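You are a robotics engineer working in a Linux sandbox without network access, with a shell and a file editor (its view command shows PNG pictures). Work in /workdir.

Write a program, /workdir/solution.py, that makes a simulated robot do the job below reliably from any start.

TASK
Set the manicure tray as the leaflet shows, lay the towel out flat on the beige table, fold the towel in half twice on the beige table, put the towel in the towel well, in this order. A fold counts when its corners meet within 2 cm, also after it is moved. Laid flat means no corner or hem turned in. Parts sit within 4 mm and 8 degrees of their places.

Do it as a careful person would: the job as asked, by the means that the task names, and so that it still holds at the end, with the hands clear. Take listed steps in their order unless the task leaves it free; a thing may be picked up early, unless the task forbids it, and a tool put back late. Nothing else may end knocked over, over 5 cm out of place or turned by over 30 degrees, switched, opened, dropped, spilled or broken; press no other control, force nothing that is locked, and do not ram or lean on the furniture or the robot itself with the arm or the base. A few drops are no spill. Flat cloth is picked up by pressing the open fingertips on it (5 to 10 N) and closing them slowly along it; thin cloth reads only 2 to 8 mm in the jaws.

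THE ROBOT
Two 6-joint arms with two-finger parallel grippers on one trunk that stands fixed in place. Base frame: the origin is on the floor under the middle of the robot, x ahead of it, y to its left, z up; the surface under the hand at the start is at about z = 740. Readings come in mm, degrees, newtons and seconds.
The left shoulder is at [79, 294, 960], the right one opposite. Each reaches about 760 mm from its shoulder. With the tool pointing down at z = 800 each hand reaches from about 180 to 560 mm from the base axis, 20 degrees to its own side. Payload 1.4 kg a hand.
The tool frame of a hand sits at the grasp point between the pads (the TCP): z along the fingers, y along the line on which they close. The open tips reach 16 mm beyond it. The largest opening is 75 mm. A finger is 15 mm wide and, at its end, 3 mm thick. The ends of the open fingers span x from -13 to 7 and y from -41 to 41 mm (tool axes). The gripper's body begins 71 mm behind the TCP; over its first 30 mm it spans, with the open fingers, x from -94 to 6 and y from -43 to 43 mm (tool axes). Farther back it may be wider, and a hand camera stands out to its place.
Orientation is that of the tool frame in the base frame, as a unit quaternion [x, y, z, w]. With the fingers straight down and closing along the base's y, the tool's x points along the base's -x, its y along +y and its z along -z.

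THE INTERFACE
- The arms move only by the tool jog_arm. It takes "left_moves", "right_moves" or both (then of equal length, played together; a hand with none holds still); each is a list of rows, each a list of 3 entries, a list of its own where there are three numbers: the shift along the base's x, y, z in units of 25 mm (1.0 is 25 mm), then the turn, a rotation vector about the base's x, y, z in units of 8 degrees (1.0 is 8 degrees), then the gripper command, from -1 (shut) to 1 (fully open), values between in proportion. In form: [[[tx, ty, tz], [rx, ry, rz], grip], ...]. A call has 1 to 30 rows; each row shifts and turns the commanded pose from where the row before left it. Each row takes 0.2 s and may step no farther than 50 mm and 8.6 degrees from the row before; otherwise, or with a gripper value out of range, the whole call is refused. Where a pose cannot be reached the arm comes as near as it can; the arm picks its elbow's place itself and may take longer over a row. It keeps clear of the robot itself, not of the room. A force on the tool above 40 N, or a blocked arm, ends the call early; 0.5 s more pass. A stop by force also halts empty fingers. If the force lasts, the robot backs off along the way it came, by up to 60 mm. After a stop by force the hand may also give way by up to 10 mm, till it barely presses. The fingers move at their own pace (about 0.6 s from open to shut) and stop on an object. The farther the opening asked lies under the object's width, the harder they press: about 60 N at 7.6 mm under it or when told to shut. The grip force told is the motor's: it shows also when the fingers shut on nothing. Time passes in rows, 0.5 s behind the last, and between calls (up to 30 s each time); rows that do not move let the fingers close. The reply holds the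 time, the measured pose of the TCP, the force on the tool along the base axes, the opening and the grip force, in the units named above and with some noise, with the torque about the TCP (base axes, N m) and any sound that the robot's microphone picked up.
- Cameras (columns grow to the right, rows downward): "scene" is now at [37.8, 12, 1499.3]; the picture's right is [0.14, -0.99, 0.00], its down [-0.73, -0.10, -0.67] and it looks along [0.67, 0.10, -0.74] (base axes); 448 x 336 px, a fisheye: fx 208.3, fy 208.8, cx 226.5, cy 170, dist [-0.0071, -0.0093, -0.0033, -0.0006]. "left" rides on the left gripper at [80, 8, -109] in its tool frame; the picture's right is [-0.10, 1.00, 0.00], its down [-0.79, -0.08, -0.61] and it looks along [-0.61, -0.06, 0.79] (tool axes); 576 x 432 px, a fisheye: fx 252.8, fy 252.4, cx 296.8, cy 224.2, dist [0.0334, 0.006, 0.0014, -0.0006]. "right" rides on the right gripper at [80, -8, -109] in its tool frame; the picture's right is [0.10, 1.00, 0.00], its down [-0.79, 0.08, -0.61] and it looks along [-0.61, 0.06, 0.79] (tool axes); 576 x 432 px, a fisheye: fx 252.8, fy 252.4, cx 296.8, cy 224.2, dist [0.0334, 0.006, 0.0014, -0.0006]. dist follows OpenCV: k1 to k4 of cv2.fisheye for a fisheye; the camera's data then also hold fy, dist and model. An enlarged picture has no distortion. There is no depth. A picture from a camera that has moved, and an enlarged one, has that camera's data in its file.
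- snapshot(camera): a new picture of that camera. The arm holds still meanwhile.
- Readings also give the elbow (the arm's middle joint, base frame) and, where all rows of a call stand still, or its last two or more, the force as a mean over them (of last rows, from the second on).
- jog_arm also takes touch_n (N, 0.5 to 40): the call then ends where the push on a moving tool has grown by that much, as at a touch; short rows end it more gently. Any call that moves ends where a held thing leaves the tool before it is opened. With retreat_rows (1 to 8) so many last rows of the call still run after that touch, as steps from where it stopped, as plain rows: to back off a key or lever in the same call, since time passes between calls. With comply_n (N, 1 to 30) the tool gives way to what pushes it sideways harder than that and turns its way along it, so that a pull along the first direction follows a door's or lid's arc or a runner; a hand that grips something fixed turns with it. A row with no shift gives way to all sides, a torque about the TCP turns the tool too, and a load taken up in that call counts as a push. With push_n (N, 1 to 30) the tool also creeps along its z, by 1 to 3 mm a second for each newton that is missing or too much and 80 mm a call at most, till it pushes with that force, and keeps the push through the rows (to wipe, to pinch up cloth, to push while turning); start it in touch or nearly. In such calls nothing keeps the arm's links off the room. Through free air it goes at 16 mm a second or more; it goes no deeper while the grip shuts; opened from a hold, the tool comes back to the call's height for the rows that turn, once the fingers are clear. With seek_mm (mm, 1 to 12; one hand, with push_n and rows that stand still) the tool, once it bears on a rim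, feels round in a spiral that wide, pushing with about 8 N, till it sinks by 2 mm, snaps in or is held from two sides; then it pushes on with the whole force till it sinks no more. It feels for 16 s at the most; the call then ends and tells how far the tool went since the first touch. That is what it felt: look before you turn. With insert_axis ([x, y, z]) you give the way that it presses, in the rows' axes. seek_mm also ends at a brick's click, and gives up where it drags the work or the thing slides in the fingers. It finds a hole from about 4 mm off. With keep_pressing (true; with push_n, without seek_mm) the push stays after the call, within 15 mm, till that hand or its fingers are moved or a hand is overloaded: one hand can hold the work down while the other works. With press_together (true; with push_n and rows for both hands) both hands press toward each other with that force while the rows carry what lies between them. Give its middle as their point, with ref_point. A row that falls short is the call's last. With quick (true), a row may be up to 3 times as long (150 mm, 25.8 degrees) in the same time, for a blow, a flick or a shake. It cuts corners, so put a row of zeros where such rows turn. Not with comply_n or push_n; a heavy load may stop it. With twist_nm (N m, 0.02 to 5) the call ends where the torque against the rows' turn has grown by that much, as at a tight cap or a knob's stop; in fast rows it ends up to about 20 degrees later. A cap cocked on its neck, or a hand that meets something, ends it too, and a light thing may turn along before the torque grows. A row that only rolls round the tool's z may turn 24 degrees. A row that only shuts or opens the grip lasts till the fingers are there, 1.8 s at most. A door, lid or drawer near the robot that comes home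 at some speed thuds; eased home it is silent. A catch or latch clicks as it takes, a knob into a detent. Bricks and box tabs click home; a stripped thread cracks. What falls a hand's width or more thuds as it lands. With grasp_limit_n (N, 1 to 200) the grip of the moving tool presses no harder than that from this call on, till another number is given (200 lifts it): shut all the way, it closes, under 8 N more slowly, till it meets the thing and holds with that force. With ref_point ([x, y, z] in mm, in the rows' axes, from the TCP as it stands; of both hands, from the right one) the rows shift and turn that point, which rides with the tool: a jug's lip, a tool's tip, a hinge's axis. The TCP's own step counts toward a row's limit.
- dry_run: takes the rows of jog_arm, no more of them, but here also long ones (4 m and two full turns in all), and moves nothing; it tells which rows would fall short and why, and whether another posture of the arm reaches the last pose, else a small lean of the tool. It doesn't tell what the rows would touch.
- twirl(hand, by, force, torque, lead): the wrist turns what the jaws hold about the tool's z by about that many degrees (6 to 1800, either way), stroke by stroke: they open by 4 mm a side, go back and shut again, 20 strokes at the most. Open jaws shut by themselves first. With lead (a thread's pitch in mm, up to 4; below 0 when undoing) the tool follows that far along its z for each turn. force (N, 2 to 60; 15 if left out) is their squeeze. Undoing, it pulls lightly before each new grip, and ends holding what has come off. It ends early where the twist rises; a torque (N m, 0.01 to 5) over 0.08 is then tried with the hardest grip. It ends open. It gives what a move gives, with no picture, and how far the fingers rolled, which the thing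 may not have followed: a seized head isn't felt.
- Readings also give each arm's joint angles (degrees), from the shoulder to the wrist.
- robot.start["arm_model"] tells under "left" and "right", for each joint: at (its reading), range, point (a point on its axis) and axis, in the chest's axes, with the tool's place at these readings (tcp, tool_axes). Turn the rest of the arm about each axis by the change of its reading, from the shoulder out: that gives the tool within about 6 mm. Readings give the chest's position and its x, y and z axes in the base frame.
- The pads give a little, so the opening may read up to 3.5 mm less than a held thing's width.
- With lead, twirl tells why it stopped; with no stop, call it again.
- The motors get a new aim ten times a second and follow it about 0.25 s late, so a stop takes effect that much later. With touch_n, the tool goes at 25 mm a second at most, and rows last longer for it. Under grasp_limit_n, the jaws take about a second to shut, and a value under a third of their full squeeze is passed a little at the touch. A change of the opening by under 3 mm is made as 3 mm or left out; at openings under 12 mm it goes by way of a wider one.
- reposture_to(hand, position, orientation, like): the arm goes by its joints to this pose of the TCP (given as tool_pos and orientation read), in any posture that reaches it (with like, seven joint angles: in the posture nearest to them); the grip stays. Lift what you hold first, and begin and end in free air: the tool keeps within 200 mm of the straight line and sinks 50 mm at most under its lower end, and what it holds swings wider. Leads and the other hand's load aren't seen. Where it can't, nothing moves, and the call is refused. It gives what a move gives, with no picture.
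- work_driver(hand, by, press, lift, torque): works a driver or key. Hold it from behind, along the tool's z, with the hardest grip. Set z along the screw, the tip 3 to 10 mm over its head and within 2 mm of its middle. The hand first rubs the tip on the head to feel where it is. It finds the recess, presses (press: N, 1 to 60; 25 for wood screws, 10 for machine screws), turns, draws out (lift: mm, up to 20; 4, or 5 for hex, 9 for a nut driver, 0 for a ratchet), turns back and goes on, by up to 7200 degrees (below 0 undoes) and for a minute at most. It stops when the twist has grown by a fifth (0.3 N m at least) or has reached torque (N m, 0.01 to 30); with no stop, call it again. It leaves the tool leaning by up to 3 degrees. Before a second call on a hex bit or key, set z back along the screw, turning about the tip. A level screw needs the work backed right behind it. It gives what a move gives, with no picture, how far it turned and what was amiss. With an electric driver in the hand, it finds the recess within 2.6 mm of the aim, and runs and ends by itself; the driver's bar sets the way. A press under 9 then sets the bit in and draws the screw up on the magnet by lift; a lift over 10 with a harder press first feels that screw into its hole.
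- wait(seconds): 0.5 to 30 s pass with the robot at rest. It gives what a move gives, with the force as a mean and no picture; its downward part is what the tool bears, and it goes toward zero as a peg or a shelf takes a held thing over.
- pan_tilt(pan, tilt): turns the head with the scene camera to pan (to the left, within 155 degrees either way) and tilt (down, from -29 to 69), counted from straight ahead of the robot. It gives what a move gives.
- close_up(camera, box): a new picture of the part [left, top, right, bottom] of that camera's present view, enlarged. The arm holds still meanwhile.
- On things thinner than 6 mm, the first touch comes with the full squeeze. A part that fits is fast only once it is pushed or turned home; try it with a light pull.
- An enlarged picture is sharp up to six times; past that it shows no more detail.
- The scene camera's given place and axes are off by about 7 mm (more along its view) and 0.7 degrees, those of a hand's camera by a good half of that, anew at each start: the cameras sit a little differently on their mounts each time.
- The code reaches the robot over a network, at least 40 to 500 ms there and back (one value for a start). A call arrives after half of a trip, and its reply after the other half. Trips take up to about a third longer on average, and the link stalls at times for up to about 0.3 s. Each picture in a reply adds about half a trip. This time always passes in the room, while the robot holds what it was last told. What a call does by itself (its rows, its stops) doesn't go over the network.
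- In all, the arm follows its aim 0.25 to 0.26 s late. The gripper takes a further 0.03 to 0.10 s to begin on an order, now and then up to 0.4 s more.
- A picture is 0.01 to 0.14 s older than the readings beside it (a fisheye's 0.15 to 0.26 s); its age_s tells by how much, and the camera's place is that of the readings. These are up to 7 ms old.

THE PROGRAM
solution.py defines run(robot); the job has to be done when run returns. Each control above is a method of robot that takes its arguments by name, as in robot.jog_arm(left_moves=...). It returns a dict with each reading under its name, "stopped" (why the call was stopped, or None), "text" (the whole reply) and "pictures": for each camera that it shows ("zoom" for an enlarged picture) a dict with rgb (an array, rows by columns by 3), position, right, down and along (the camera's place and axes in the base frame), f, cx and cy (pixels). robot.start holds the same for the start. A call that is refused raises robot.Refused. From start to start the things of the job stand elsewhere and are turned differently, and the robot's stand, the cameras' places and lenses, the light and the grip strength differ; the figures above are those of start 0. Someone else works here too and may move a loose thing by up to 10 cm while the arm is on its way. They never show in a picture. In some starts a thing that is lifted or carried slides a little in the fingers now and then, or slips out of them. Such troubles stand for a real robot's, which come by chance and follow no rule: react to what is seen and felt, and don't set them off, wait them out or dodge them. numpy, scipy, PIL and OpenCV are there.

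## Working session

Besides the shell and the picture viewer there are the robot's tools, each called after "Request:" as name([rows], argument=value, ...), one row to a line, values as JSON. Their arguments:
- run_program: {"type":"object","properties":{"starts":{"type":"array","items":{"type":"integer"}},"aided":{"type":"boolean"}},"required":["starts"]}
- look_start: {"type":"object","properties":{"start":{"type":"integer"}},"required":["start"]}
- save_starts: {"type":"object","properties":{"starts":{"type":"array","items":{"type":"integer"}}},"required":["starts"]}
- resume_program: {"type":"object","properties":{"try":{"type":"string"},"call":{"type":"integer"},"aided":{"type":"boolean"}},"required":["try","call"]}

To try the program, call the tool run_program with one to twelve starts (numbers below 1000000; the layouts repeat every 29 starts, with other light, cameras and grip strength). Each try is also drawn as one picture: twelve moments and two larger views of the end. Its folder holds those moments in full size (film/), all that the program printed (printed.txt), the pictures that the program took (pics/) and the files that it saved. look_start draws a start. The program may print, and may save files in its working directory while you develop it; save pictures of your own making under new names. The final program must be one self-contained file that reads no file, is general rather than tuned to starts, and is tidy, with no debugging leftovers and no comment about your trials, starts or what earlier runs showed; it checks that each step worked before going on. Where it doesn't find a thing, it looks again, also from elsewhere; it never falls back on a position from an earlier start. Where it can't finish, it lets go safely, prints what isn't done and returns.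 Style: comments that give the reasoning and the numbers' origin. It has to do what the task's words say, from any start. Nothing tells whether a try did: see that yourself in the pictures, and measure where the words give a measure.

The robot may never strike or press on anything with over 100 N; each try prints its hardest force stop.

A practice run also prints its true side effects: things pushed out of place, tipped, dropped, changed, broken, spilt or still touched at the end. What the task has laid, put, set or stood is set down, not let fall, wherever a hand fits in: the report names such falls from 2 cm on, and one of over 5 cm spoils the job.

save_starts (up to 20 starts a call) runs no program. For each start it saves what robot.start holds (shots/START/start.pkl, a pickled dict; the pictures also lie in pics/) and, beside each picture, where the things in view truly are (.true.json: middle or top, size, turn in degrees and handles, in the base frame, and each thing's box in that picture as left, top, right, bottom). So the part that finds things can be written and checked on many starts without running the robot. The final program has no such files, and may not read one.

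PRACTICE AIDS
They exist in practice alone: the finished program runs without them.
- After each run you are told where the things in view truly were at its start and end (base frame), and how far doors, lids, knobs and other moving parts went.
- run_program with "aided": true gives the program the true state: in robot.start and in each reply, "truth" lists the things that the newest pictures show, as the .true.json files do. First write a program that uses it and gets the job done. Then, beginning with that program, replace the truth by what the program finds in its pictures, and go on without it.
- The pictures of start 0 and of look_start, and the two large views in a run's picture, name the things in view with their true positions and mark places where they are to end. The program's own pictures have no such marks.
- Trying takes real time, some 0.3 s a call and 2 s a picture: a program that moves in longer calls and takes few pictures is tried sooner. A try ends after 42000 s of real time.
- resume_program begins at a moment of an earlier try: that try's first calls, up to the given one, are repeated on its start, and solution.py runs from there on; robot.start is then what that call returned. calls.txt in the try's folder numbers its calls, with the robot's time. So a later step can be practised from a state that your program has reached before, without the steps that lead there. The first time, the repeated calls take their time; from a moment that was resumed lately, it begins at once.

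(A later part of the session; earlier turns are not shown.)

```bash
cd /workdir && cat src/n_towel.py
```

```text
TOWEL_LONG, TOWEL_SHORT = 332.0, 260.0
DEPTH, INSET = 40.0, 15.0                       # a corner is pinned this far behind its hem and from its side
HANG = TOWEL_LONG - DEPTH
RIGHT_SHOULDER = np.array([60.0, -300.0])


class Outline:
    """The towel's outline on the table, in mm, with its pointed places."""

    def __init__(self, points):
        self.points = points                    # 1 mm apart, anticlockwise
        self.area = abs(cv2.contourArea(points.astype(np.float32)))
        self.middle = points.mean(0)

    def angles(self, span):
        """The inner angle at each point between the points span mm before and after it."""
        back, on = np.roll(self.points, span, 0) - self.points, np.roll(self.points, -span, 0) - self.points
        return np.degrees(np.arctan2(on[:, 0] * back[:, 1] - on[:, 1] * back[:, 0], (on * back).sum(1))) % 360

    def tips(self):
        sharp = self.angles(6) + self.angles(10) + self.angles(18)
        least = sharp == ndimage.minimum_filter1d(sharp, 41, mode="wrap")
        return [Tip(self, k) for k in np.nonzero(least & (self.angles(10) < 140))[0]]

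    def farthest(self, xy):
        return Tip(self, np.linalg.norm(self.points - xy, axis=1).argmax())

    def stretch(self, first, last):
        """The points from one index on to another."""
        return self.points[np.arange(first, first + (last - first) % len(self.points) + 1) % len(self.points)]

    def rectangle(self):
        """Middle, the axis nearest to the base's x, and the sizes along and across it."""
        middle, sizes, turn = cv2.minAreaRect(self.points.astype(np.float32))
        swap = abs(wrap(turn, 180)) > 45
        return np.array(middle), rz(wrap(turn, 90))[:2, 0], np.array(sizes[::-1] if swap else sizes)


class Tip:
    """A pointed place on an outline. It is crisp if two straight hems meet there squarely."""

    def __init__(self, outline, index):
        self.index, self.xy = index, outline.points[index]
        before, after = outline.stretch(index - 45, index - 8), outline.stretch(index + 8, index + 45)
        self.inward = unit(unit(before[20] - self.xy) + unit(after[-21] - self.xy))
        if self.inward @ left_of(after[0] - before[-1]) < 0:
            self.inward = -self.inward
        self.hems = ways = unit(before[:10].mean(0) - before[-10:].mean(0)), unit(after[-10:].mean(0) - after[:10].mean(0))
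        self.angle = math.degrees(math.acos(np.clip(ways[0] @ ways[1], -1, 1)))
        blunt = max(abs((self.xy - side.mean(0)) @ left_of(way)) for side, way in zip((before, after), ways))
        self.crisp = bool(abs(self.angle - 90) < 17 and blunt < 5)


class Hem:
    """A stretch of an outline that may be a hem, and the ways to hold each of its ends.

    A crisp corner or a straight side is one layer. Any other place may be turned under, so two
    are taken there. A hold is (inset from the end, place, inward, opening, layers, give)."""

    def __init__(self, outline, first, last):
        self.length = np.linalg.norm(last.xy - first.xy)
        along = (last.xy - first.xy) / self.length
        self.inward, self.ends, corners = left_of(along), [], []
        bow = np.abs((outline.stretch(first.index, last.index) - first.xy) @ self.inward).max()
        for tip, way, (own_way, own_inward) in ((first, along, first.hems[::-1]), (last, -along, last.hems)):
            corners.append(tip.crisp and own_way @ way > 0.7)
            if corners[-1]:
                holds = [(mm, tip.xy + DEPTH * own_inward + mm * own_way, own_inward, DEPTH + 14, 1, 30) for mm in (INSET, 30, 48)]
            elif tip.angle < 140:
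                crosswise = left_of(tip.inward) * np.sign(left_of(tip.inward) @ self.inward)
                holds = [(30, tip.xy + 30 * self.inward + 30 * way, self.inward, 64.0, 2, 30)]
                holds += [(mm, tip.xy + mm * tip.inward, crosswise, 48.0, 0, 90) for mm in (28, 50)]
            else:
                depth, layers = (DEPTH, 1) if bow < 7 else (27, 2)
                holds = [(mm, tip.xy + depth * self.inward + mm * way, self.inward, 56.0, layers, 30) for mm in (0, 25)]
            self.ends.append(holds)
        # The right hand takes the end that is nearer to it.
        self.sense = 1 if np.linalg.norm(first.xy - RIGHT_SHOULDER) > np.linalg.norm(last.xy - RIGHT_SHOULDER) else -1
        self.ends, corners, self.crisp = self.ends[::-self.sense], corners[::-self.sense], sum(corners)
        self.whole = self.crisp == 2 and self.length > TOWEL_SHORT - 28
        # A wavy hem is up to a twelfth longer than it looks. Cloth that is left over hangs beyond the end that is no corner.
        self.cloth = TOWEL_SHORT + 4 if self.whole else min(self.length * (1 + min(bow, 12) / 150), TOWEL_SHORT)
        self.start = (TOWEL_SHORT - self.cloth) * (1 - corners[0] + corners[1]) / 2
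        # The free hem comes to lie toward the robot; sides that face elsewhere are more likely folds.
        self.cost = bow + 0.2 * abs(self.length - TOWEL_SHORT) + 30 * (2 - self.crisp) + 8 * (1 - self.inward[0])
        self.holds = self.across = self.beside = None


def hems_of(outline):
    """The likely hems, the best first: between two tips, or from one tip along a side.

    A side is followed for as long as it is straight. In a heap it is followed for 195 mm:
    that is well short of the hem's other corner, where the next hem lies beneath."""
    tips, count = [tip for tip in outline.tips() if tip.angle < 125], len(outline.points)
    pairs = [(a, b) for a in tips for b in tips
             if 150 < np.linalg.norm(a.xy - b.xy) < TOWEL_SHORT + (22 if a.crisp and b.crisp else -25)]
    for tip in tips:
        for sense in (1, -1):
            onward = (tip.index + sense * np.arange(count // 2)) % count
            side = outline.points[onward] - tip.xy
            far = np.maximum.accumulate(np.linalg.norm(side, axis=1))
            straight = [k for k in range(115, 246, 10) if tip.crisp and k < len(side)
                        and np.abs(side[:k] @ left_of(unit(side[k]))).max() < 6]
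            for k in {k - 15 for k in straight[-1:]} | {(far > 195).argmax()} - {0}:
                pairs.append((tip, Tip(outline, onward[k]))[::sense])
    hems = [Hem(outline, a, b) for a, b in pairs if (b.index - a.index) % count < np.linalg.norm(a.xy - b.xy) + 90]
    return sorted(hems, key=lambda hem: hem.cost)


class Site:
    """A place for the flat towel: its near right corner, and the ways along and across it."""

    def __init__(self, origin, ahead):
        self.origin, self.ahead, self.left = np.array(origin), np.array(ahead), left_of(ahead)

    def at(self, along, across):
        return self.origin + along * self.ahead + across * self.left

    def reach(self, radius):
        """How far along the right hem the right hand gets, within this radius of its shoulder."""
        d = self.at(0, INSET) - RIGHT_SHOULDER
        return math.sqrt(max(radius ** 2 - (d @ self.left) ** 2, 0.0)) - d @ self.ahead


def sites(rig, length):
    """Sites between the tray and the wall with their costs, the best first.

    They are turned so that the right hand reaches along all of one: it gets 740 mm from its
    shoulder in the air, and 650 mm on the table."""
    x, y, turn = combinations(np.arange(230, 365, 10.0), np.arange(0, 340, 8.0), np.arange(-20, 11, 5.0))
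    axes, origin = rz(turn), np.c_[x, y, np.full(len(x), CLOTH_Z)]

    def place(along, across):
        return origin + along * axes[..., 0] + across * axes[..., 1]

    border = np.array([place(u, 0) for u in range(0, length + 1, 30)] + [place(u, v) for u in (0, length) for v in range(0, 261, 52)])
    things = np.min([solid.distance(border) for name, solid in rig.room.solids.items() if name != "wall"], (0, 1))
    front, wall = border[..., 0].min(0) - rig.front, rig.side - border[..., 1].max(0)
    short = [(740 - np.linalg.norm(place(length, INSET)[:, :2] - RIGHT_SHOULDER, axis=1), 1.0), (things - 30, 0.4), (front - 28, 0.5),
             (630 - np.linalg.norm(place(DEPTH, INSET)[:, :2] - RIGHT_SHOULDER, axis=1), 2.0), (wall - 50, np.where(x < rig.front + 215, 1.0, 0.3)),
             (things - 10, 5.0), (front - 12, 5.0), (wall - 10, 5.0), (x - 245, 0.3), (-turn, 0.5 * (length > TOWEL_LONG))]
    cost = 0.3 * np.abs(turn) + 0.05 * x + 0.01 * y - sum(weight * np.minimum(room, 0) for room, weight in short)
    return [(cost[k], Site(origin[k, :2], axes[k, :2, 0])) for k in np.argsort(cost)[:200]]


class Towel:
    def __init__(self, rig):
        self.rig, self.hands = rig, ClothHands(rig)
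        self.left, self.right = rig.arms["left"], rig.arms["right"]
        self.site = sites(rig, 360)[0][1]
        self.patch = None

    @staticmethod
    def purple(rgb, table):
        c = log_colour(rgb) - table
        return np.minimum(c[..., 2] - c[..., 1], 3 * (c[..., 0] - c[..., 1]) + 0.3)

    def look(self, z=CLOTH_Z - 1):
        self.rig.rest_both()
        return self.see(z)

    def rough_plan(self):
        return Plan(self.rig.overview(), (100, -700), (950, 640), CLOTH_Z, 4.0)

    def see(self, z=CLOTH_Z - 1):
        rig, plan = self.rig, self.rough_plan()
        self.patch = self.purple(plan.rgb, rig.table_colour()) > 0.25
        rough = self.outline(plan, rig.table_colour()).points
        low, high = rough.min(0) - 25, rough.max(0) + 25
        view = rig.close_view(np.array([[x, y, CLOTH_Z] for x in (low[0], high[0]) for y in (low[1], high[1])]), 0)
        self.plan = Plan(view, low, high, z, 0.7)
        return self.outline(self.plan, rig.table_colour())

    def still_there(self):
        """Raises if over 15 square cm of purple now show more than 16 mm from where it was seen."""
        now = self.purple(self.rough_plan().rgb, self.rig.table_colour()) > 0.4
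        if (ndimage.binary_opening(now, iterations=2) & ~ndimage.binary_dilation(self.patch, iterations=4)).sum() > 95:
            raise Trouble("the towel has been moved")

    def outline(self, plan, table):
        """The outline of the largest purple patch, drawn half way between its colour and the table's."""
        score = cv2.GaussianBlur(self.purple(plan.rgb, table) * plan.seen, (0, 0), 0.8)
        level = 0.5 * np.median(score[score > 0.3]) if (score > 0.3).any() else 1.0
        rings = cv2.findContours((score > level).astype(np.uint8), cv2.RETR_EXTERNAL, cv2.CHAIN_APPROX_NONE)[0]
        ring = max(rings, key=cv2.contourArea, default=None)
        if ring is None or cv2.contourArea(ring) * plan.mm ** 2 < 2000:
            raise Trouble("the towel is not in view")
        ring = ring[:, 0] if cv2.contourArea(ring, oriented=True) > 0 else ring[::-1, 0]
        ring = ndimage.gaussian_filter1d(plan.to_mm(ring), 1.2, axis=0, mode="wrap")
        along = np.r_[0, np.cumsum(np.linalg.norm(np.diff(np.vstack([ring, ring[:1]]), axis=0), axis=1))]
        return Outline(np.array([np.interp(np.arange(0, along[-1]), along[:-1], c, period=along[-1]) for c in ring.T]).T)

    def is_flat(self, outline):
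        sizes = np.sort(outline.rectangle()[2])
        return (sum(tip.crisp for tip in outline.tips()) == 4 and outline.area > 0.92 * sizes.prod()
                and outline.area > 0.955 * TOWEL_LONG * TOWEL_SHORT)

    def plan_hem(self, hem, site=None):
        """Picks a hold for each hand such that both fit at once; tells whether there is such a pair."""
        site, hands = site or self.site, self.hands
        goals = [(site.at(150, across), hem.sense * site.ahead) for across in (INSET, TOWEL_SHORT - INSET)]
        best = np.inf
        for right_inset, *right in hem.ends[0]:
            # The best pinch at each pitch: the steeper ones leave the left hand more room.
            for pinch in list({way.pitch: way for way in hands.pinches(self.right, *right, goals[0])[::-1]}.values())[::-1]:
                joints = [self.right.inverse(*pose) for pose in (pinch.hover(), pinch.pose(10.0))]
                centres, radii = arm_shapes(self.right, joints, pinch.opening)
                shapes = [(centres[:, k], radii + 3) for k in (0, 1)]
                for left_inset, *left in hem.ends[1]:
                    # Each mm of cloth that hangs beyond a hand counts like one of crowding.
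                    cost = pinch.cost + 2 * (right_inset + left_inset)
                    ways = hands.pinches(self.left, *left, goals[1], shapes) if cost + 8 < best else []
                    if ways and cost + ways[0].cost < best:
                        best, hem.beside = cost + ways[0].cost, shapes
                        hem.holds = {self.right: (*right, goals[0]), self.left: (*left, goals[1])}
                        hem.across = {self.right: hem.start + right_inset, self.left: hem.start + hem.cloth - left_inset}
        return best < np.inf

    def take_hem(self, hem):
        self.hands.take(self.left, *hem.holds[self.left], hem.beside, self.still_there)
        self.hands.take(self.right, *hem.holds[self.right], check=self.still_there)
        self.hands.carry({arm: [self.hands.holding(arm) + 60 * UP] for arm in hem.holds}, 22)

    def tip_hold(self, tip, depths=(28, 45, 65)):
        """How the left hand can take a tip, or None: a crisp one along its middle line, a bunched one from both sides."""
        holds = [(tip.xy + 50 * tip.inward, tip.inward, 60.0, 1, 30)] * tip.crisp
        holds += [(tip.xy + depth * tip.inward, left_of(tip.inward), 48.0, 0, 70) for depth in depths]
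        return next((hold for hold in holds if self.hands.pinches(self.left, *hold)), None)

    def carry_hem(self, hem, way, step, level=False, still=2, site=None):
        """Both hands take the held hem through points given as (along the site, height)."""
        site = site or self.site
        ways = {arm: np.array([at(site.at(along, hem.across[arm]), TABLE_Z + height)
                               for along, height in way]) for arm in (self.right, self.left)}
        # High up, the left hand has to pass the window sill.
        high = (ways[self.left][:, 2] > 900) & (ways[self.left][:, 0] < self.rig.front + 290)
        ways[self.left][high, 1] = np.minimum(ways[self.left][high, 1], self.rig.side - 66)
        self.hands.carry(ways, step, {arm: hem.sense * site.ahead for arm in ways}, level, still)

    def lay_toward(self, hem):
        """Hangs the towel from a short hem and lays it toward the robot, dragging it a little to smooth it."""
        self.take_hem(hem)
        far = min(HANG + 95, self.site.reach(738))
        self.carry_hem(hem, [(far / 2, HANG + 55), (far, HANG + 40)], 24, still=4)
        self.carry_hem(hem, [(far - 5, HANG + 10), (far - 150, HANG - 55), (DEPTH + 40, 50), (DEPTH, 10)], 16, True)
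        self.hands.let_go({self.right: -self.site.ahead, self.left: -self.site.ahead})

    def turn_over(self, hem):
        """Hangs the towel from a short hem and lays it away from the robot: the free hem comes to lie near.

        The way falls slowly at first, so that the free hem trails and is not overrun."""
        self.take_hem(hem)
        self.carry_hem(hem, [(40, HANG + 60), (-20, HANG + 60)], 24, still=4)
        far, end = min(HANG + 20, self.site.reach(730)), min(HANG + 20, self.site.reach(675))
        self.carry_hem(hem, [(-10, HANG + 25), (180, HANG - 50), (far, max(60, HANG + 60 - far)), (end, 16)], 16, True)
        self.hands.let_go({self.right: self.site.ahead, self.left: self.site.ahead}, 40.0, 0.0)

    def shift(self, outline, hem):
        """Drags the towel by a leading tip till the hem's nearer end is where the right hand gets at it.

        If no such tip can be taken, as when it lies on the tray, the other end pulls it clear first."""
        arm, way = self.left, self.site.at(70, 65) - hem.ends[0][0][1]
        ends = [outline.farthest(outline.middle)]
        ends.append(outline.farthest(ends[0].xy))
        leading = [tip for tip in outline.tips() + ends if tip.inward @ unit(way) < -0.2]
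        holds = [(self.tip_hold(tip), way) for tip in sorted(leading, key=lambda tip: tip.inward @ unit(way) - tip.crisp)[:3]]
        holds += [(self.tip_hold(tip), 70 * unit(self.site.left - tip.inward)) for tip in sorted(ends, key=lambda tip: -tip.xy[1])]
        hold, way = next((pair for pair in holds if pair[0]), (None, None))
        if hold is None:
            raise NoWay("the left hand cannot get at the towel")
        self.hands.take(arm, *hold, check=self.still_there)
        start = self.hands.holding(arm)
        end = np.clip(start[:2] + way, [self.rig.front + 55, -np.inf], [np.inf, self.rig.side - 50])
        self.hands.carry({arm: [start + 20 * UP, at(end, TABLE_Z + 25), at(end, TABLE_Z + 18)]}, 16, {arm: hold[1]})
        self.hands.let_go({arm: -hold[1] * hold[3]}, 50.0 if hold[3] else 40.0, 0.0)

    def draw_out(self, outline, turn):
        """Hangs the towel from one point and lays it toward the robot: its farthest corner trails.

        Crisp and far tips go first: a fold opens only from its crease, which lies on the far side.
        Each turn takes another tip, so that the same heap does not come back."""
        arm, site = self.left, self.site
        tips = sorted(outline.tips() + [outline.farthest(outline.middle)], key=lambda tip: -tip.xy[0] - 400 * tip.crisp)
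        holds = [hold for hold in map(self.tip_hold, tips[:4]) if hold] + [(outline.middle, site.left, 60.0, 0, 90)]
        self.hands.take(arm, *holds[turn % len(holds)], check=self.still_there)
        start, far, end = self.hands.holding(arm), site.at(min(520, 765 - site.origin[0]), 150), site.at(50, 65)
        self.hands.carry({arm: [start + 60 * UP, at((start[:2] + far) / 2, 1080), at(far, 1160)]}, 28, still=4)
        self.hands.carry({arm: [at(far + (end - far) * 0.33, 1050), at(site.at(75, 70), 775), at(end, 758)]}, 22, level=True)
        self.hands.let_go({arm: -site.ahead}, 40.0, 12.0)

    def next_step(self, outline, done, folded):
        """What the towel's outline allows next, and with what; done are the steps so far, None for a failed one."""
        hems = [hem for hem in hems_of(outline) if hem.cost < 120][:6]
        stuck = done[-2:] == [None] * 2 or done[-4:] == [self.turn_over] * 4 or folded
        # A far better hem that is out of reach is worth dragging the towel for, twice at most.
        patient = self.shift not in done[-2:-1]
        for hem in hems * (not stuck):
            if hem.cost > hems[0].cost + 22 and patient:
                break
            if self.plan_hem(hem):
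                ready = hem.whole and hem.sense > 0 and done[-2:] != [self.lay_toward] * 2
                return self.lay_toward if ready else self.turn_over, (hem,)
        if hems and patient and not stuck:
            return self.shift, (outline, hems[0])
        return self.draw_out, (outline, done.count(self.draw_out) + done.count(None) // 3)

    def put_down(self, trouble):
        """After a mishap: lowers what is still held on to the table, and lets go."""
        print("Towel:", trouble)
        for arm in list(self.hands.held):
            if arm.opening < EMPTY:
                self.hands.let_go({arm: np.zeros(2)}, 40.0)
        held = list(self.hands.held)
        if held and max(self.hands.holding(arm)[2] for arm in held) > TABLE_Z + 40:
            if len(held) == 2:
                self.hands.let_go({held.pop(held.index(self.right)): np.zeros(2)}, 40.0)
            arm, end = held[0], self.site.at(60, 90 if held[0] is self.left else 30)
            self.rig.go_rest("right" if arm is self.left else "left")
            height = self.hands.holding(arm)[2] - TABLE_Z
            far = end + self.site.ahead * min(height, 200)
            self.hands.carry({arm: [at(far, TABLE_Z + max(height, 60)), at(end, TABLE_Z + 20)]}, 20)
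        if held:
            self.hands.let_go({arm: np.zeros(2) for arm in held}, 40.0)
```

```bash
cd /workdir && cat src/o_fold.py src/m_cloth.py
```

```text
# Outlines (length and width) between which the corners of a fold can meet within 2 cm. True
# folds measure 172 by 268 and 180 by 140, with the layers' thickness and the tubes at the creases.
FOLDED = {1: ((160, 255), (186, 286)), 2: ((160, 122), (198, 158))}
INNER_SHIFT, EDGE_DEPTH = 10.0, 44.0


class Folding:
    """Folds the flat towel twice and puts it in the well.

    Each flap is let go a little above the layer under it: there the pinched loop springs
    open freely, while on the cloth it would stay as a wave or drag that layer along."""

    def __init__(self, towel):
        self.towel, self.rig, self.hands, self.arm = towel, towel.rig, towel.hands, towel.left
        R, p = tray_pose(self.rig.tray)
        self.well, self.to_holes = (p + R @ at(WELL_CENTRE, 0))[:2], R[:2, 1]
        self.side, self.site = self.choose_site()

    def edge_hold(self, side, middle, ahead, length, width):
        """Where the second fold takes the left edge (side 1) or the right one: both layers, near its middle."""
        outward = side * left_of(ahead)
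        return middle + (70 - length / 2) * ahead + (width / 2 - EDGE_DEPTH) * outward, -outward, EDGE_DEPTH + 14, 2, 10

    def choose_site(self):
        """The side at which the second fold starts, and a site with room for that even if the towel lands 12 mm off."""
        best = np.inf, 1, self.towel.site
        for cost, site in sites(self.rig, 210):
            for side in (1, -1):
                total = cost
                for off in (12, 0):
                    ways = total < best[0] and self.hands.pinches(self.arm, *self.edge_hold(side, site.at(100, 130 + side * off), site.ahead, 172, 266))
                    total += 0.12 * ways[0].cost if ways else 50 if off else np.inf
                best = min(best, (total, side, site), key=lambda choice: choice[0])
        return best[1:]

    def is_folded(self, outline, times):
        sizes, (low, high) = outline.rectangle()[2], FOLDED[times]
        return (sizes > low).all() and (sizes < high).all() and outline.area > 0.86 * sizes.prod()

    def beyond_well(self, outline):
        """By how many mm the outline passes the well's rim."""
        return (np.abs((outline.points - self.well) @ np.c_[left_of(self.to_holes), self.to_holes]) - WELL_HALF).max()

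    def first_fold(self, outline):
        """Hangs the towel from its near hem, lays its lower half down, and brings the held hem back to the free one."""
        towel, site = self.towel, self.site
        hems = sorted((hem for hem in hems_of(outline) if hem.whole), key=lambda hem: hem.ends[0][0][1] @ site.ahead)
        if not hems or not towel.plan_hem(hems[0], site):
            raise Trouble("the hands cannot get at the near hem")
        hem = hems[0]
        towel.take_hem(hem)
        towel.carry_hem(hem, [(40, HANG + 45), (-10, HANG + 45)], 24, still=4, site=site)
        # The way goes a little too far at first, so that the free hem is drawn out flat.
        towel.carry_hem(hem, [(0, HANG + 10), (120, HANG - 45), (225, 122), (205, 132)], 14, True, site=site)
        tips = [tip.xy for tip in towel.see().tips() if tip.crisp]
        right, left = (min(tips, key=lambda xy: np.linalg.norm(xy - site.at(15, across)), default=site.origin) for across in (0, TOWEL_SHORT))
        if abs(np.linalg.norm(left - right) - TOWEL_SHORT) > 20:
            raise Trouble("the free hem has not come down flat")
        across = unit(left - right)
        # In the second fold the inner layer needs 20 mm less cloth, so it is laid toward the side that stays.
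        landed = Site((right + left - across * TOWEL_SHORT) / 2 - (self.side * INNER_SHIFT + 6) * across, -left_of(across))
        towel.carry_hem(hem, [(166, 130), (104, 86), (DEPTH - 6, 34)], 10, True, site=landed)
        self.hands.let_go({arm: -landed.ahead for arm in hem.holds}, 50.0, 0.0)

    def second_fold(self, outline):
        """Takes both layers at a side edge, near their corners, and lays them over on the other edge."""
        middle, ahead, (length, width) = outline.rectangle()
        hold = self.edge_hold(self.side, middle, ahead, length, width)
        outward, reach = -hold[1], width / 2 - EDGE_DEPTH
        near = hold[0] - reach * outward
        self.hands.take(self.arm, *hold, check=self.towel.still_there)
        # Up and down at about 45 degrees the flap hangs slack and pulls at nothing.
        way = [(0.8 * reach, 0, 30), (0, 2, reach + 14), (3 - 0.55 * reach, 3, 0.45 * reach + 30), (9 - reach, 4, 44)]
        self.hands.carry({self.arm: [at(near + s * outward + k * ahead, TABLE_Z + z) for s, k, z in way]}, 10, {self.arm: -outward}, True)
        self.hands.let_go({self.arm: -outward}, 50.0, 0.0)

    def put_in_well(self, outline):
        """Carries the towel by its four hems, which keeps them in place, and draws it in over a rim so that it trails."""
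        arm, hands, floor = self.arm, self.hands, TABLE_Z + TRAY_FLOOR
        middle, ahead, (length, _) = outline.rectangle()
        hold, hang, lengthwise = length / 2 - 58, length - 58, left_of(self.to_holes)
        pinch = hands.take(arm, middle - hold * ahead, ahead, 73.0, 4.7, 10, check=self.towel.still_there)
        over = middle + (0.6 * hang - hold) * ahead
        hands.carry({arm: [at(middle + (10 - hold) * ahead, TABLE_Z + 50), at(over, TABLE_Z + hang + 15), at(over, 1000)]}, 14, {arm: ahead}, True)
        for lead in sorted((lengthwise, -lengthwise), key=lambda way: abs(wrap(pinch.closing(-way) - 90 - arm.heading(self.well)))):
            way = [at(self.well + (hold + s) * lead, z) for s, z in
                   ((-200, 1000), (-200, floor + hang + 50), (-130, floor + 125), (-55, floor + 72), (0, floor + 36))]
            try:
                hands.carry({arm: way}, 12, {arm: -lead}, True, exact=True)
                return hands.let_go({arm: lead}, 50.0, 0.0)
            except NoWay:
                continue
        hands.carry({arm: [at(over, TABLE_Z + hang + 50), at(middle - (hold + 20) * ahead, TABLE_Z + 36)]}, 12, {arm: ahead}, True)
        hands.let_go({arm: -ahead}, 50.0, 0.0)
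        raise Trouble("the hand finds no way into the well")

    def finish(self):
        """Looks, and takes the step that what it sees calls for, till the towel is in the well."""
        towel, done, folds = self.towel, [], 0
        for _ in range(26):
            if done[-1:] == [self.put_in_well]:
                beyond = self.beyond_well(towel.look(TABLE_Z + 22))
                if beyond > 12:
                    raise Trouble("the towel lies %.0f mm over the well's rim" % beyond)
                return
            outline = towel.look()
            if folds and self.is_folded(outline, folds) and done[-3:] != [None] * 3:
                step, arguments = self.second_fold if folds == 1 else self.put_in_well, (outline,)
            elif towel.is_flat(outline) and done[-2:] != [None] * 2:
                folds, step, arguments = 0, self.first_fold, (outline,)
            else:
                step, arguments = towel.next_step(outline, done, folds > 0)
                folds = 0
            try:
                towel.last = step.__name__
                step(*arguments)
                done.append(step)
                folds += step in (self.first_fold, self.second_fold)
            except Trouble as trouble:
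                done.append(None)
                towel.put_down(trouble)
        raise Trouble("the towel would not lie flat and fold")


CLOTH_Z = TABLE_Z + 4.0                         # the top of one layer
LAYER = 3.0                                     # one layer's thickness under a finger


def at(xy, z):
    return np.array([xy[0], xy[1], z], float)


def direction(v):
    return np.degrees(np.arctan2(v[..., 1], v[..., 0]))


def left_of(v):
    return np.array([-v[1], v[0]])


def nearness(gaps):
    """Cost of coming near things; under 6 mm it outweighs all else."""
    return 0.04 * np.clip(25 - gaps, 0, None) ** 2 + 1000 * (gaps < 6)


def strain(arm, joints):
    """Cost of coming near the joints' limits."""
    return 0.15 * np.clip(10 - arm.margin(np.asarray(joints)), 0, None) ** 2


class Pinch:
    """Where the hand stands as it closes on cloth.

    On a heap (no layers given) both fingers close on xy. At a hem the inner finger
    pins the layers at xy while the outer one sweeps along the table and pushes them up."""

    def __init__(self, xy, inward, yaw, pitch, opening, layers):
        self.xy, self.inward, self.opening, self.layers = np.array(xy[:2]), inward, opening, layers
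        self.yaw, self.pitch, self.R, self.edge = yaw, pitch, tool_R(yaw, pitch), np.clip(0.6 * pitch - 3, -9, 6)
        self.hold = np.array([self.edge, 0.0, 13.0])        # where the cloth leaves the fingers (tool axes)
        self.cost = self.askew = 0.0

    def pose(self, width):
        # The hand leans so that both fingers bear, till the cloth has buckled up between them.
        width = max(width, 5.0 + 2 * LAYER * self.layers)
        turn = rot(np.cross(self.inward, UP) * math.asin(LAYER * self.layers / max(width, 0.6 * self.opening)))
        middle = at(self.xy, TABLE_Z + LAYER * max(self.layers, 1)) - turn @ self.inward * width / 2 * (self.layers > 0)
        return middle - turn @ self.R @ [self.edge, 0, TIP], turn @ self.R

    def hover(self):
        p, R = self.pose(self.opening)
        return p + 45 * UP, R

    def closing(self, inward):
        """The direction of the tool's y once the cloth is turned to run along inward."""
        return self.yaw + 90 + direction(inward) - direction(self.inward) + self.askew


class Postures:
    """Ways for an arm to hold cloth at about one point, with their costs."""

    def __init__(self, points, axes, joints, gaps, cost=None, shapes=None):
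        self.points, self.axes, self.joints, self.gaps, self.cost, self.shapes = points, axes, joints, gaps, cost, shapes


class Carriage:
    """The postures in which an arm can hold cloth along a way, and the best run through them."""

    PITCH, ROLL, SPIN = combinations([-20, -10, 0, 12, 25, 38, 50, 62, 75, 90], [-40, -25, -12, 0, 12, 25, 40], range(-108, 109, 18))
    # Where the hand has no room, the cloth may be held this far off the way.
    DODGES = np.array([[0, 0, 0], [0, 15, 8], [0, -15, 0], [0, 0, 25], [-30, 10, 0], [0, 15, 45], [-60, 15, 10], [0, 0, 75]], float)

    def __init__(self, room, arm, hold, points, closing, level):
        self.layers = [Postures(points[:1], arm.pose()[1][None], arm.joints()[None], room.gaps_to_things(arm, [arm.joints()], 10.0)[0])]
        for k, point in enumerate(points[1:], 1):
            R = tool_R(arm.heading(point), self.PITCH, self.ROLL) @ rz(self.SPIN)
            # Jaws that end turned against the cloth, or slanting, leave it twisted.
            late = (k / (len(points) - 1)) ** 4
            awkward = late * level * (0.03 * np.degrees(np.arcsin(R[:, 2, 1])) ** 2 + 30 * (1 + R[:, 2, 2]))
            if closing is not None:
                awkward += late * 0.02 * wrap(direction(R[..., 1]) - closing) ** 2
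            found = []
            for dodge in self.DODGES:
                joints = arm.inverse(point + dodge - R @ hold, R)
                # Only postures that the arm can get to from the last point are worth testing.
                some = (arm.margin(joints) > 3) & (spatial.distance.cdist(joints, self.layers[-1].joints, "chebyshev").min(1) < 45)
                if some.any():
                    gaps, (centres, radii) = room.gaps_to_things(arm, joints[some], 10.0)
                    cost = awkward[some] + strain(arm, joints[some]) + nearness(gaps) + (0.4 + 0.6 * late) * np.linalg.norm(dodge)
                    best = np.argsort(cost)[:400]
                    found.append((np.tile(point + dodge, (len(best), 1)), R[some][best], joints[some][best], gaps[best],
                                  cost[best], centres[:, best].swapaxes(0, 1)))
                    if cost.min() < 25 + 0.7 * np.linalg.norm(dodge):
                        break
            if not found:
                raise NoWay("the cloth cannot be carried so far")
            *columns, centres = map(np.concatenate, zip(*found))
            self.layers.append(Postures(*columns, (centres.swapaxes(0, 1), radii)))
        self.keys = self.shapes = None

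    def choose(self, others=None, caution=0.0):
        """Picks tool axes that change little and keep clear of the other arm's shapes."""
        best, backs = np.zeros(1), []
        for k, (last, layer) in enumerate(zip(self.layers, self.layers[1:])):
            turn = np.arccos(np.clip((layer.axes.reshape(-1, 9) @ last.axes.reshape(-1, 9).T - 1) / 2, -1, 1))
            # The camera, 150 mm from the cloth, must not swing farther than there is room at both ends.
            swing = np.clip(150 * turn - np.clip(layer.gaps[:, None], 8, None) - np.clip(last.gaps, 8, None), 0, None)
            total = (best + 0.008 * np.degrees(turn) ** 2 + 0.05 * swing ** 2
                     + 0.002 * spatial.distance.cdist(layer.joints, last.joints, "sqeuclidean"))
            best = total.min(1) + layer.cost + (nearness(gaps_between(layer.shapes, others[k]) - caution) if others else 0)
            backs.append(total.argmin(1))
        k, self.keys, self.shapes = best.argmin(), [], []
        for layer, back in zip(self.layers[:0:-1], backs[::-1]):
            self.keys.insert(0, (layer.points[k], layer.axes[k]))
            self.shapes.insert(0, (layer.shapes[0][:, k], layer.shapes[1]))
            k = back[k]
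        self.keys.insert(0, (self.layers[0].points[0], self.layers[0].axes[0]))


class ClothHands:
    """Pinching, carrying and letting go of cloth with one hand or both."""

    def __init__(self, rig):
        self.rig, self.room = rig, rig.room
        self.held = {}                          # the pinch of each arm that holds cloth

    def pinches(self, arm, xy, inward, opening, layers=0, give=40, end=None, beside=()):
        """The ways to pinch at xy, closing within give degrees of inward, the best first.

        With end, (place, inward), the wrist must also have room to turn the cloth that way;
        beside are the shapes of the other arm where that is to come."""
        found = []
        for off, sense, pitch in zip(*combinations(range(-give, give + 1, 10), (-90, 90), (-30, -20, -10, 0, 10, 20, 30, 38, 44, 49))):
            way = rz(off) @ at(inward, 0)
            pinch = Pinch(xy, way, direction(way) + sense, pitch, opening, layers)
            pinch.askew, pinch.cost = off, 16 * (off / max(give, 1)) ** 2 + 0.012 * pitch ** 2 * (1.5 if pitch < 0 else 1)
            if end:
                pinch.cost += min(0.1 * max(abs(wrap(pinch.closing(end[1]) - 90 - arm.heading(end[0]))) - 95, 0) ** 2, 120)
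            found.append(pinch)
        costs = np.array([pinch.cost for pinch in found])
        for width, poses in ((opening, [p.hover() for p in found]), (opening, [p.pose(opening) for p in found]),
                             (10.0, [p.pose(10.0) for p in found])):
            joints = arm.inverse(*map(np.array, zip(*poses)))
            costs[arm.margin(joints) < 2] = np.inf
            some = costs < 300
            if some.any():
                gaps, shapes = self.room.gaps_to_things(arm, joints[some], width)
                for other in [self.room.other_arm(arm), *beside]:
                    gaps = np.minimum(gaps, gaps_between(shapes, other))
                costs[some] += (nearness(gaps) + strain(arm, joints[some])) / 3
        for pinch, cost in zip(found, costs):
            pinch.cost = cost
        return [found[k] for k in np.argsort(costs) if costs[k] < 300]

    def take(self, arm, xy, inward, opening, layers=0, give=40, end=None, beside=(), check=None):
        """Pinches the cloth; jaws that stay empty try again, wider and deeper."""
        for more in (0.0, 7.0, 14.0):
            ways = self.pinches(arm, xy + inward * more * (layers > 0), inward, min(opening + more, 75.0), layers, give, end, beside)
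            for pinch in ways[:2] + ways[3::4][:4]:
                try:
                    down = [arm.inverse(*pinch.pose(mm)) for mm in (pinch.opening, 10.0)]
                    self.room.travel(arm, arm.inverse(*pinch.hover()), pinch.opening, then=down)
                    break
                except NoWay:
                    continue
            else:
                raise Trouble("the %s hand cannot get at the cloth" % arm.hand)
            if check and not more:
                check()
            self.held[arm] = pinch
            if self.pinch(arm, pinch) > EMPTY + 0.5:
                return pinch
            self.let_go({arm: np.zeros(2)}, 30.0)
        raise Trouble("the %s hand got no cloth" % arm.hand)

    def pinch(self, arm, pinch):
        """Presses the open tips on the cloth and closes them slowly; returns what the jaws read."""
        p, R = pinch.pose(pinch.opening)
        arm.through([(p + 12 * UP, R)], step=12.0)
        arm.settle(p + 12 * UP, R, mm=1.5, tries=2)
        way = arm.commands(arm.solve(line([arm.pose(), (p, R)], 4.0)))
        push = arm.pressing([0, 0, -max(6.0, 3.5 + pinch.layers)])
        widths = list(np.arange(pinch.opening - 4, 4, -4.0)) + [0.0] * 3
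        closing = arm.commands(arm.solve([pinch.pose(mm) for mm in widths]), arm.inverse(p, R))
        try:
            drive({arm: (way + [way[-1] + push * k for k in (0.5, 1, 1)] + [q + push for q in closing],
                         [grip_for(mm) for mm in [pinch.opening] * (3 + len(way)) + widths])}, grasp_limit_n=200)
        except Trouble:
            if arm.opening >= EMPTY:
                raise
        return arm.opening

    def holding(self, arm):
        p, R = arm.pose()
        return p + R @ self.held[arm].hold

    def plan_carry(self, ways, spacing, step, inward, level):
        """True joint angles for each row, {arm: joints}, that take the cloth along its ways."""
        points = {arm: np.vstack([self.holding(arm), way]) for arm, way in ways.items()}
        length = np.max([np.linalg.norm(np.diff(p, axis=0), axis=1) for p in points.values()], 0)
        marks = np.concatenate([[0.0]] + [k + np.linspace(0, 1, int(mm / spacing) + 2)[1:] for k, mm in enumerate(length)])
        runs = {arm: Carriage(self.room, arm, self.held[arm].hold, np.array([np.interp(marks, np.arange(len(p)), c) for c in p.T]).T,
                              None if inward is None else self.held[arm].closing(inward[arm]), level) for arm, p in points.items()}
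        first, second = list(runs.values())[0], list(runs.values())[-1]
        if first is second:
            first.choose([self.room.other_arm(*ways)] * len(marks), self.room.caution)
        else:
            # Each arm in turn makes the best of where the other has chosen to be.
            second.choose()
            for one, other in ((first, second), (second, first)) * 2:
                one.choose(other.shapes, self.room.caution)
        keys = {arm: run.keys for arm, run in runs.items()}
        rows = np.max([[max(mm / step, deg / 6.0, 0.5) for mm, deg in map(pose_gap, way[:-1], way[1:])] for way in keys.values()], 0)
        ends = np.r_[0, np.cumsum(rows)]
        # Speed rises over the first three rows and falls over the last three, so that the cloth swings little.
        count = int(ends[-1]) + 4
        speed = np.minimum(1, np.minimum(np.arange(count) + 1, count - np.arange(count)) / 4)
        times = np.interp(np.cumsum(speed) / speed.sum() * ends[-1], ends, np.arange(len(ends)))
        poses = {arm: [between(way[k], way[k + 1], t - k) for t in times for k in [min(int(t), len(way) - 2)]] for arm, way in keys.items()}
        return {arm: arm.solve([(p - R @ self.held[arm].hold, R) for p, R in way]) for arm, way in poses.items()}

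    def carry(self, ways, step=20.0, inward=None, level=False, still=2, exact=False):
        """Takes the held cloth through points, {arm: points}, the hands in step with each other.

        With inward, {arm: direction}, the hands turn the cloth so; with level they end upright.
        With exact, nothing moves unless they can end within 18 mm and 15 degrees of what is asked."""
        for caution, spacing in ((0.0, 65.0), (10.0, 40.0), (24.0, 28.0)):
            with self.room.careful(caution):
                joints = self.plan_carry(ways, spacing, step, inward, level)
            gaps = [self.room.gaps_to_things(arm, [arm.joints()] + way, 10.0)[0] for arm, way in joints.items()]
            if all(g.min() > min(g[0], 6.0) - 5 for g in gaps) and allowed(joints):
                break
        else:
            raise NoWay("no clear way to carry the cloth")
        for arm, way in joints.items() if exact else ():
            (p, R), pinch = arm.forward(way[-1]), self.held[arm]
            if np.linalg.norm(p + R @ pinch.hold - ways[arm][-1]) > 18 or abs(wrap(direction(R[:, 1]) - pinch.closing(inward[arm]))) > 15:
                raise NoWay("the hand cannot bring the cloth there")
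        commands = {arm: arm.commands(way) for arm, way in joints.items()}
        drive({arm: (way + way[-1:] * still, [arm.grip] * (len(way) + still)) for arm, way in commands.items()})
        if min(arm.opening for arm in ways) < EMPTY:
            raise Trouble("the cloth slipped out")

    def let_go(self, ways, opening=50.0, wipe=30.0):
        """Opens with the inner finger at rest, then wipes the hem outward and rises; {arm: outward}."""
        plans = {}
        for arm, outward in ways.items():
            p, R = arm.pose()
            out = at(outward, 0)
            spread = (opening - arm.opening) / 2 * abs(R[:, 1] @ out)
            offsets = [out * spread * t for t in (0.2, 0.5, 0.8, 1, 1)] + [out * (spread + wipe * t) + 8 * UP for t in (0, 0.33, 0.66, 1)]
            offsets += [offsets[-1] + mm * UP for mm in (10, 25, 45)]
            joints = [arm.joints()]
            least = min(self.room.gaps(arm, joints, opening)[0] - 1, 12.0)
            for d in offsets:
                # Where a thing or a joint's limit is in the way, the hand only rises.
                here = arm.forward(joints[-1])[0]
                for q in (arm.inverse(p + d, R), arm.inverse(at(here, p[2] + d[2]), R), joints[-1]):
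                    if arm.margin(q) > 0 and self.room.gaps(arm, [q], opening)[0] > least:
                        break
                joints.append(q)
            widths = arm.opening + (opening - arm.opening) * np.minimum(1, np.arange(1, len(joints)) / 3.5)
            plans[arm] = arm.commands(joints[1:]), [grip_for(mm) for mm in widths]
            self.held.pop(arm, None)
        drive(plans)
```

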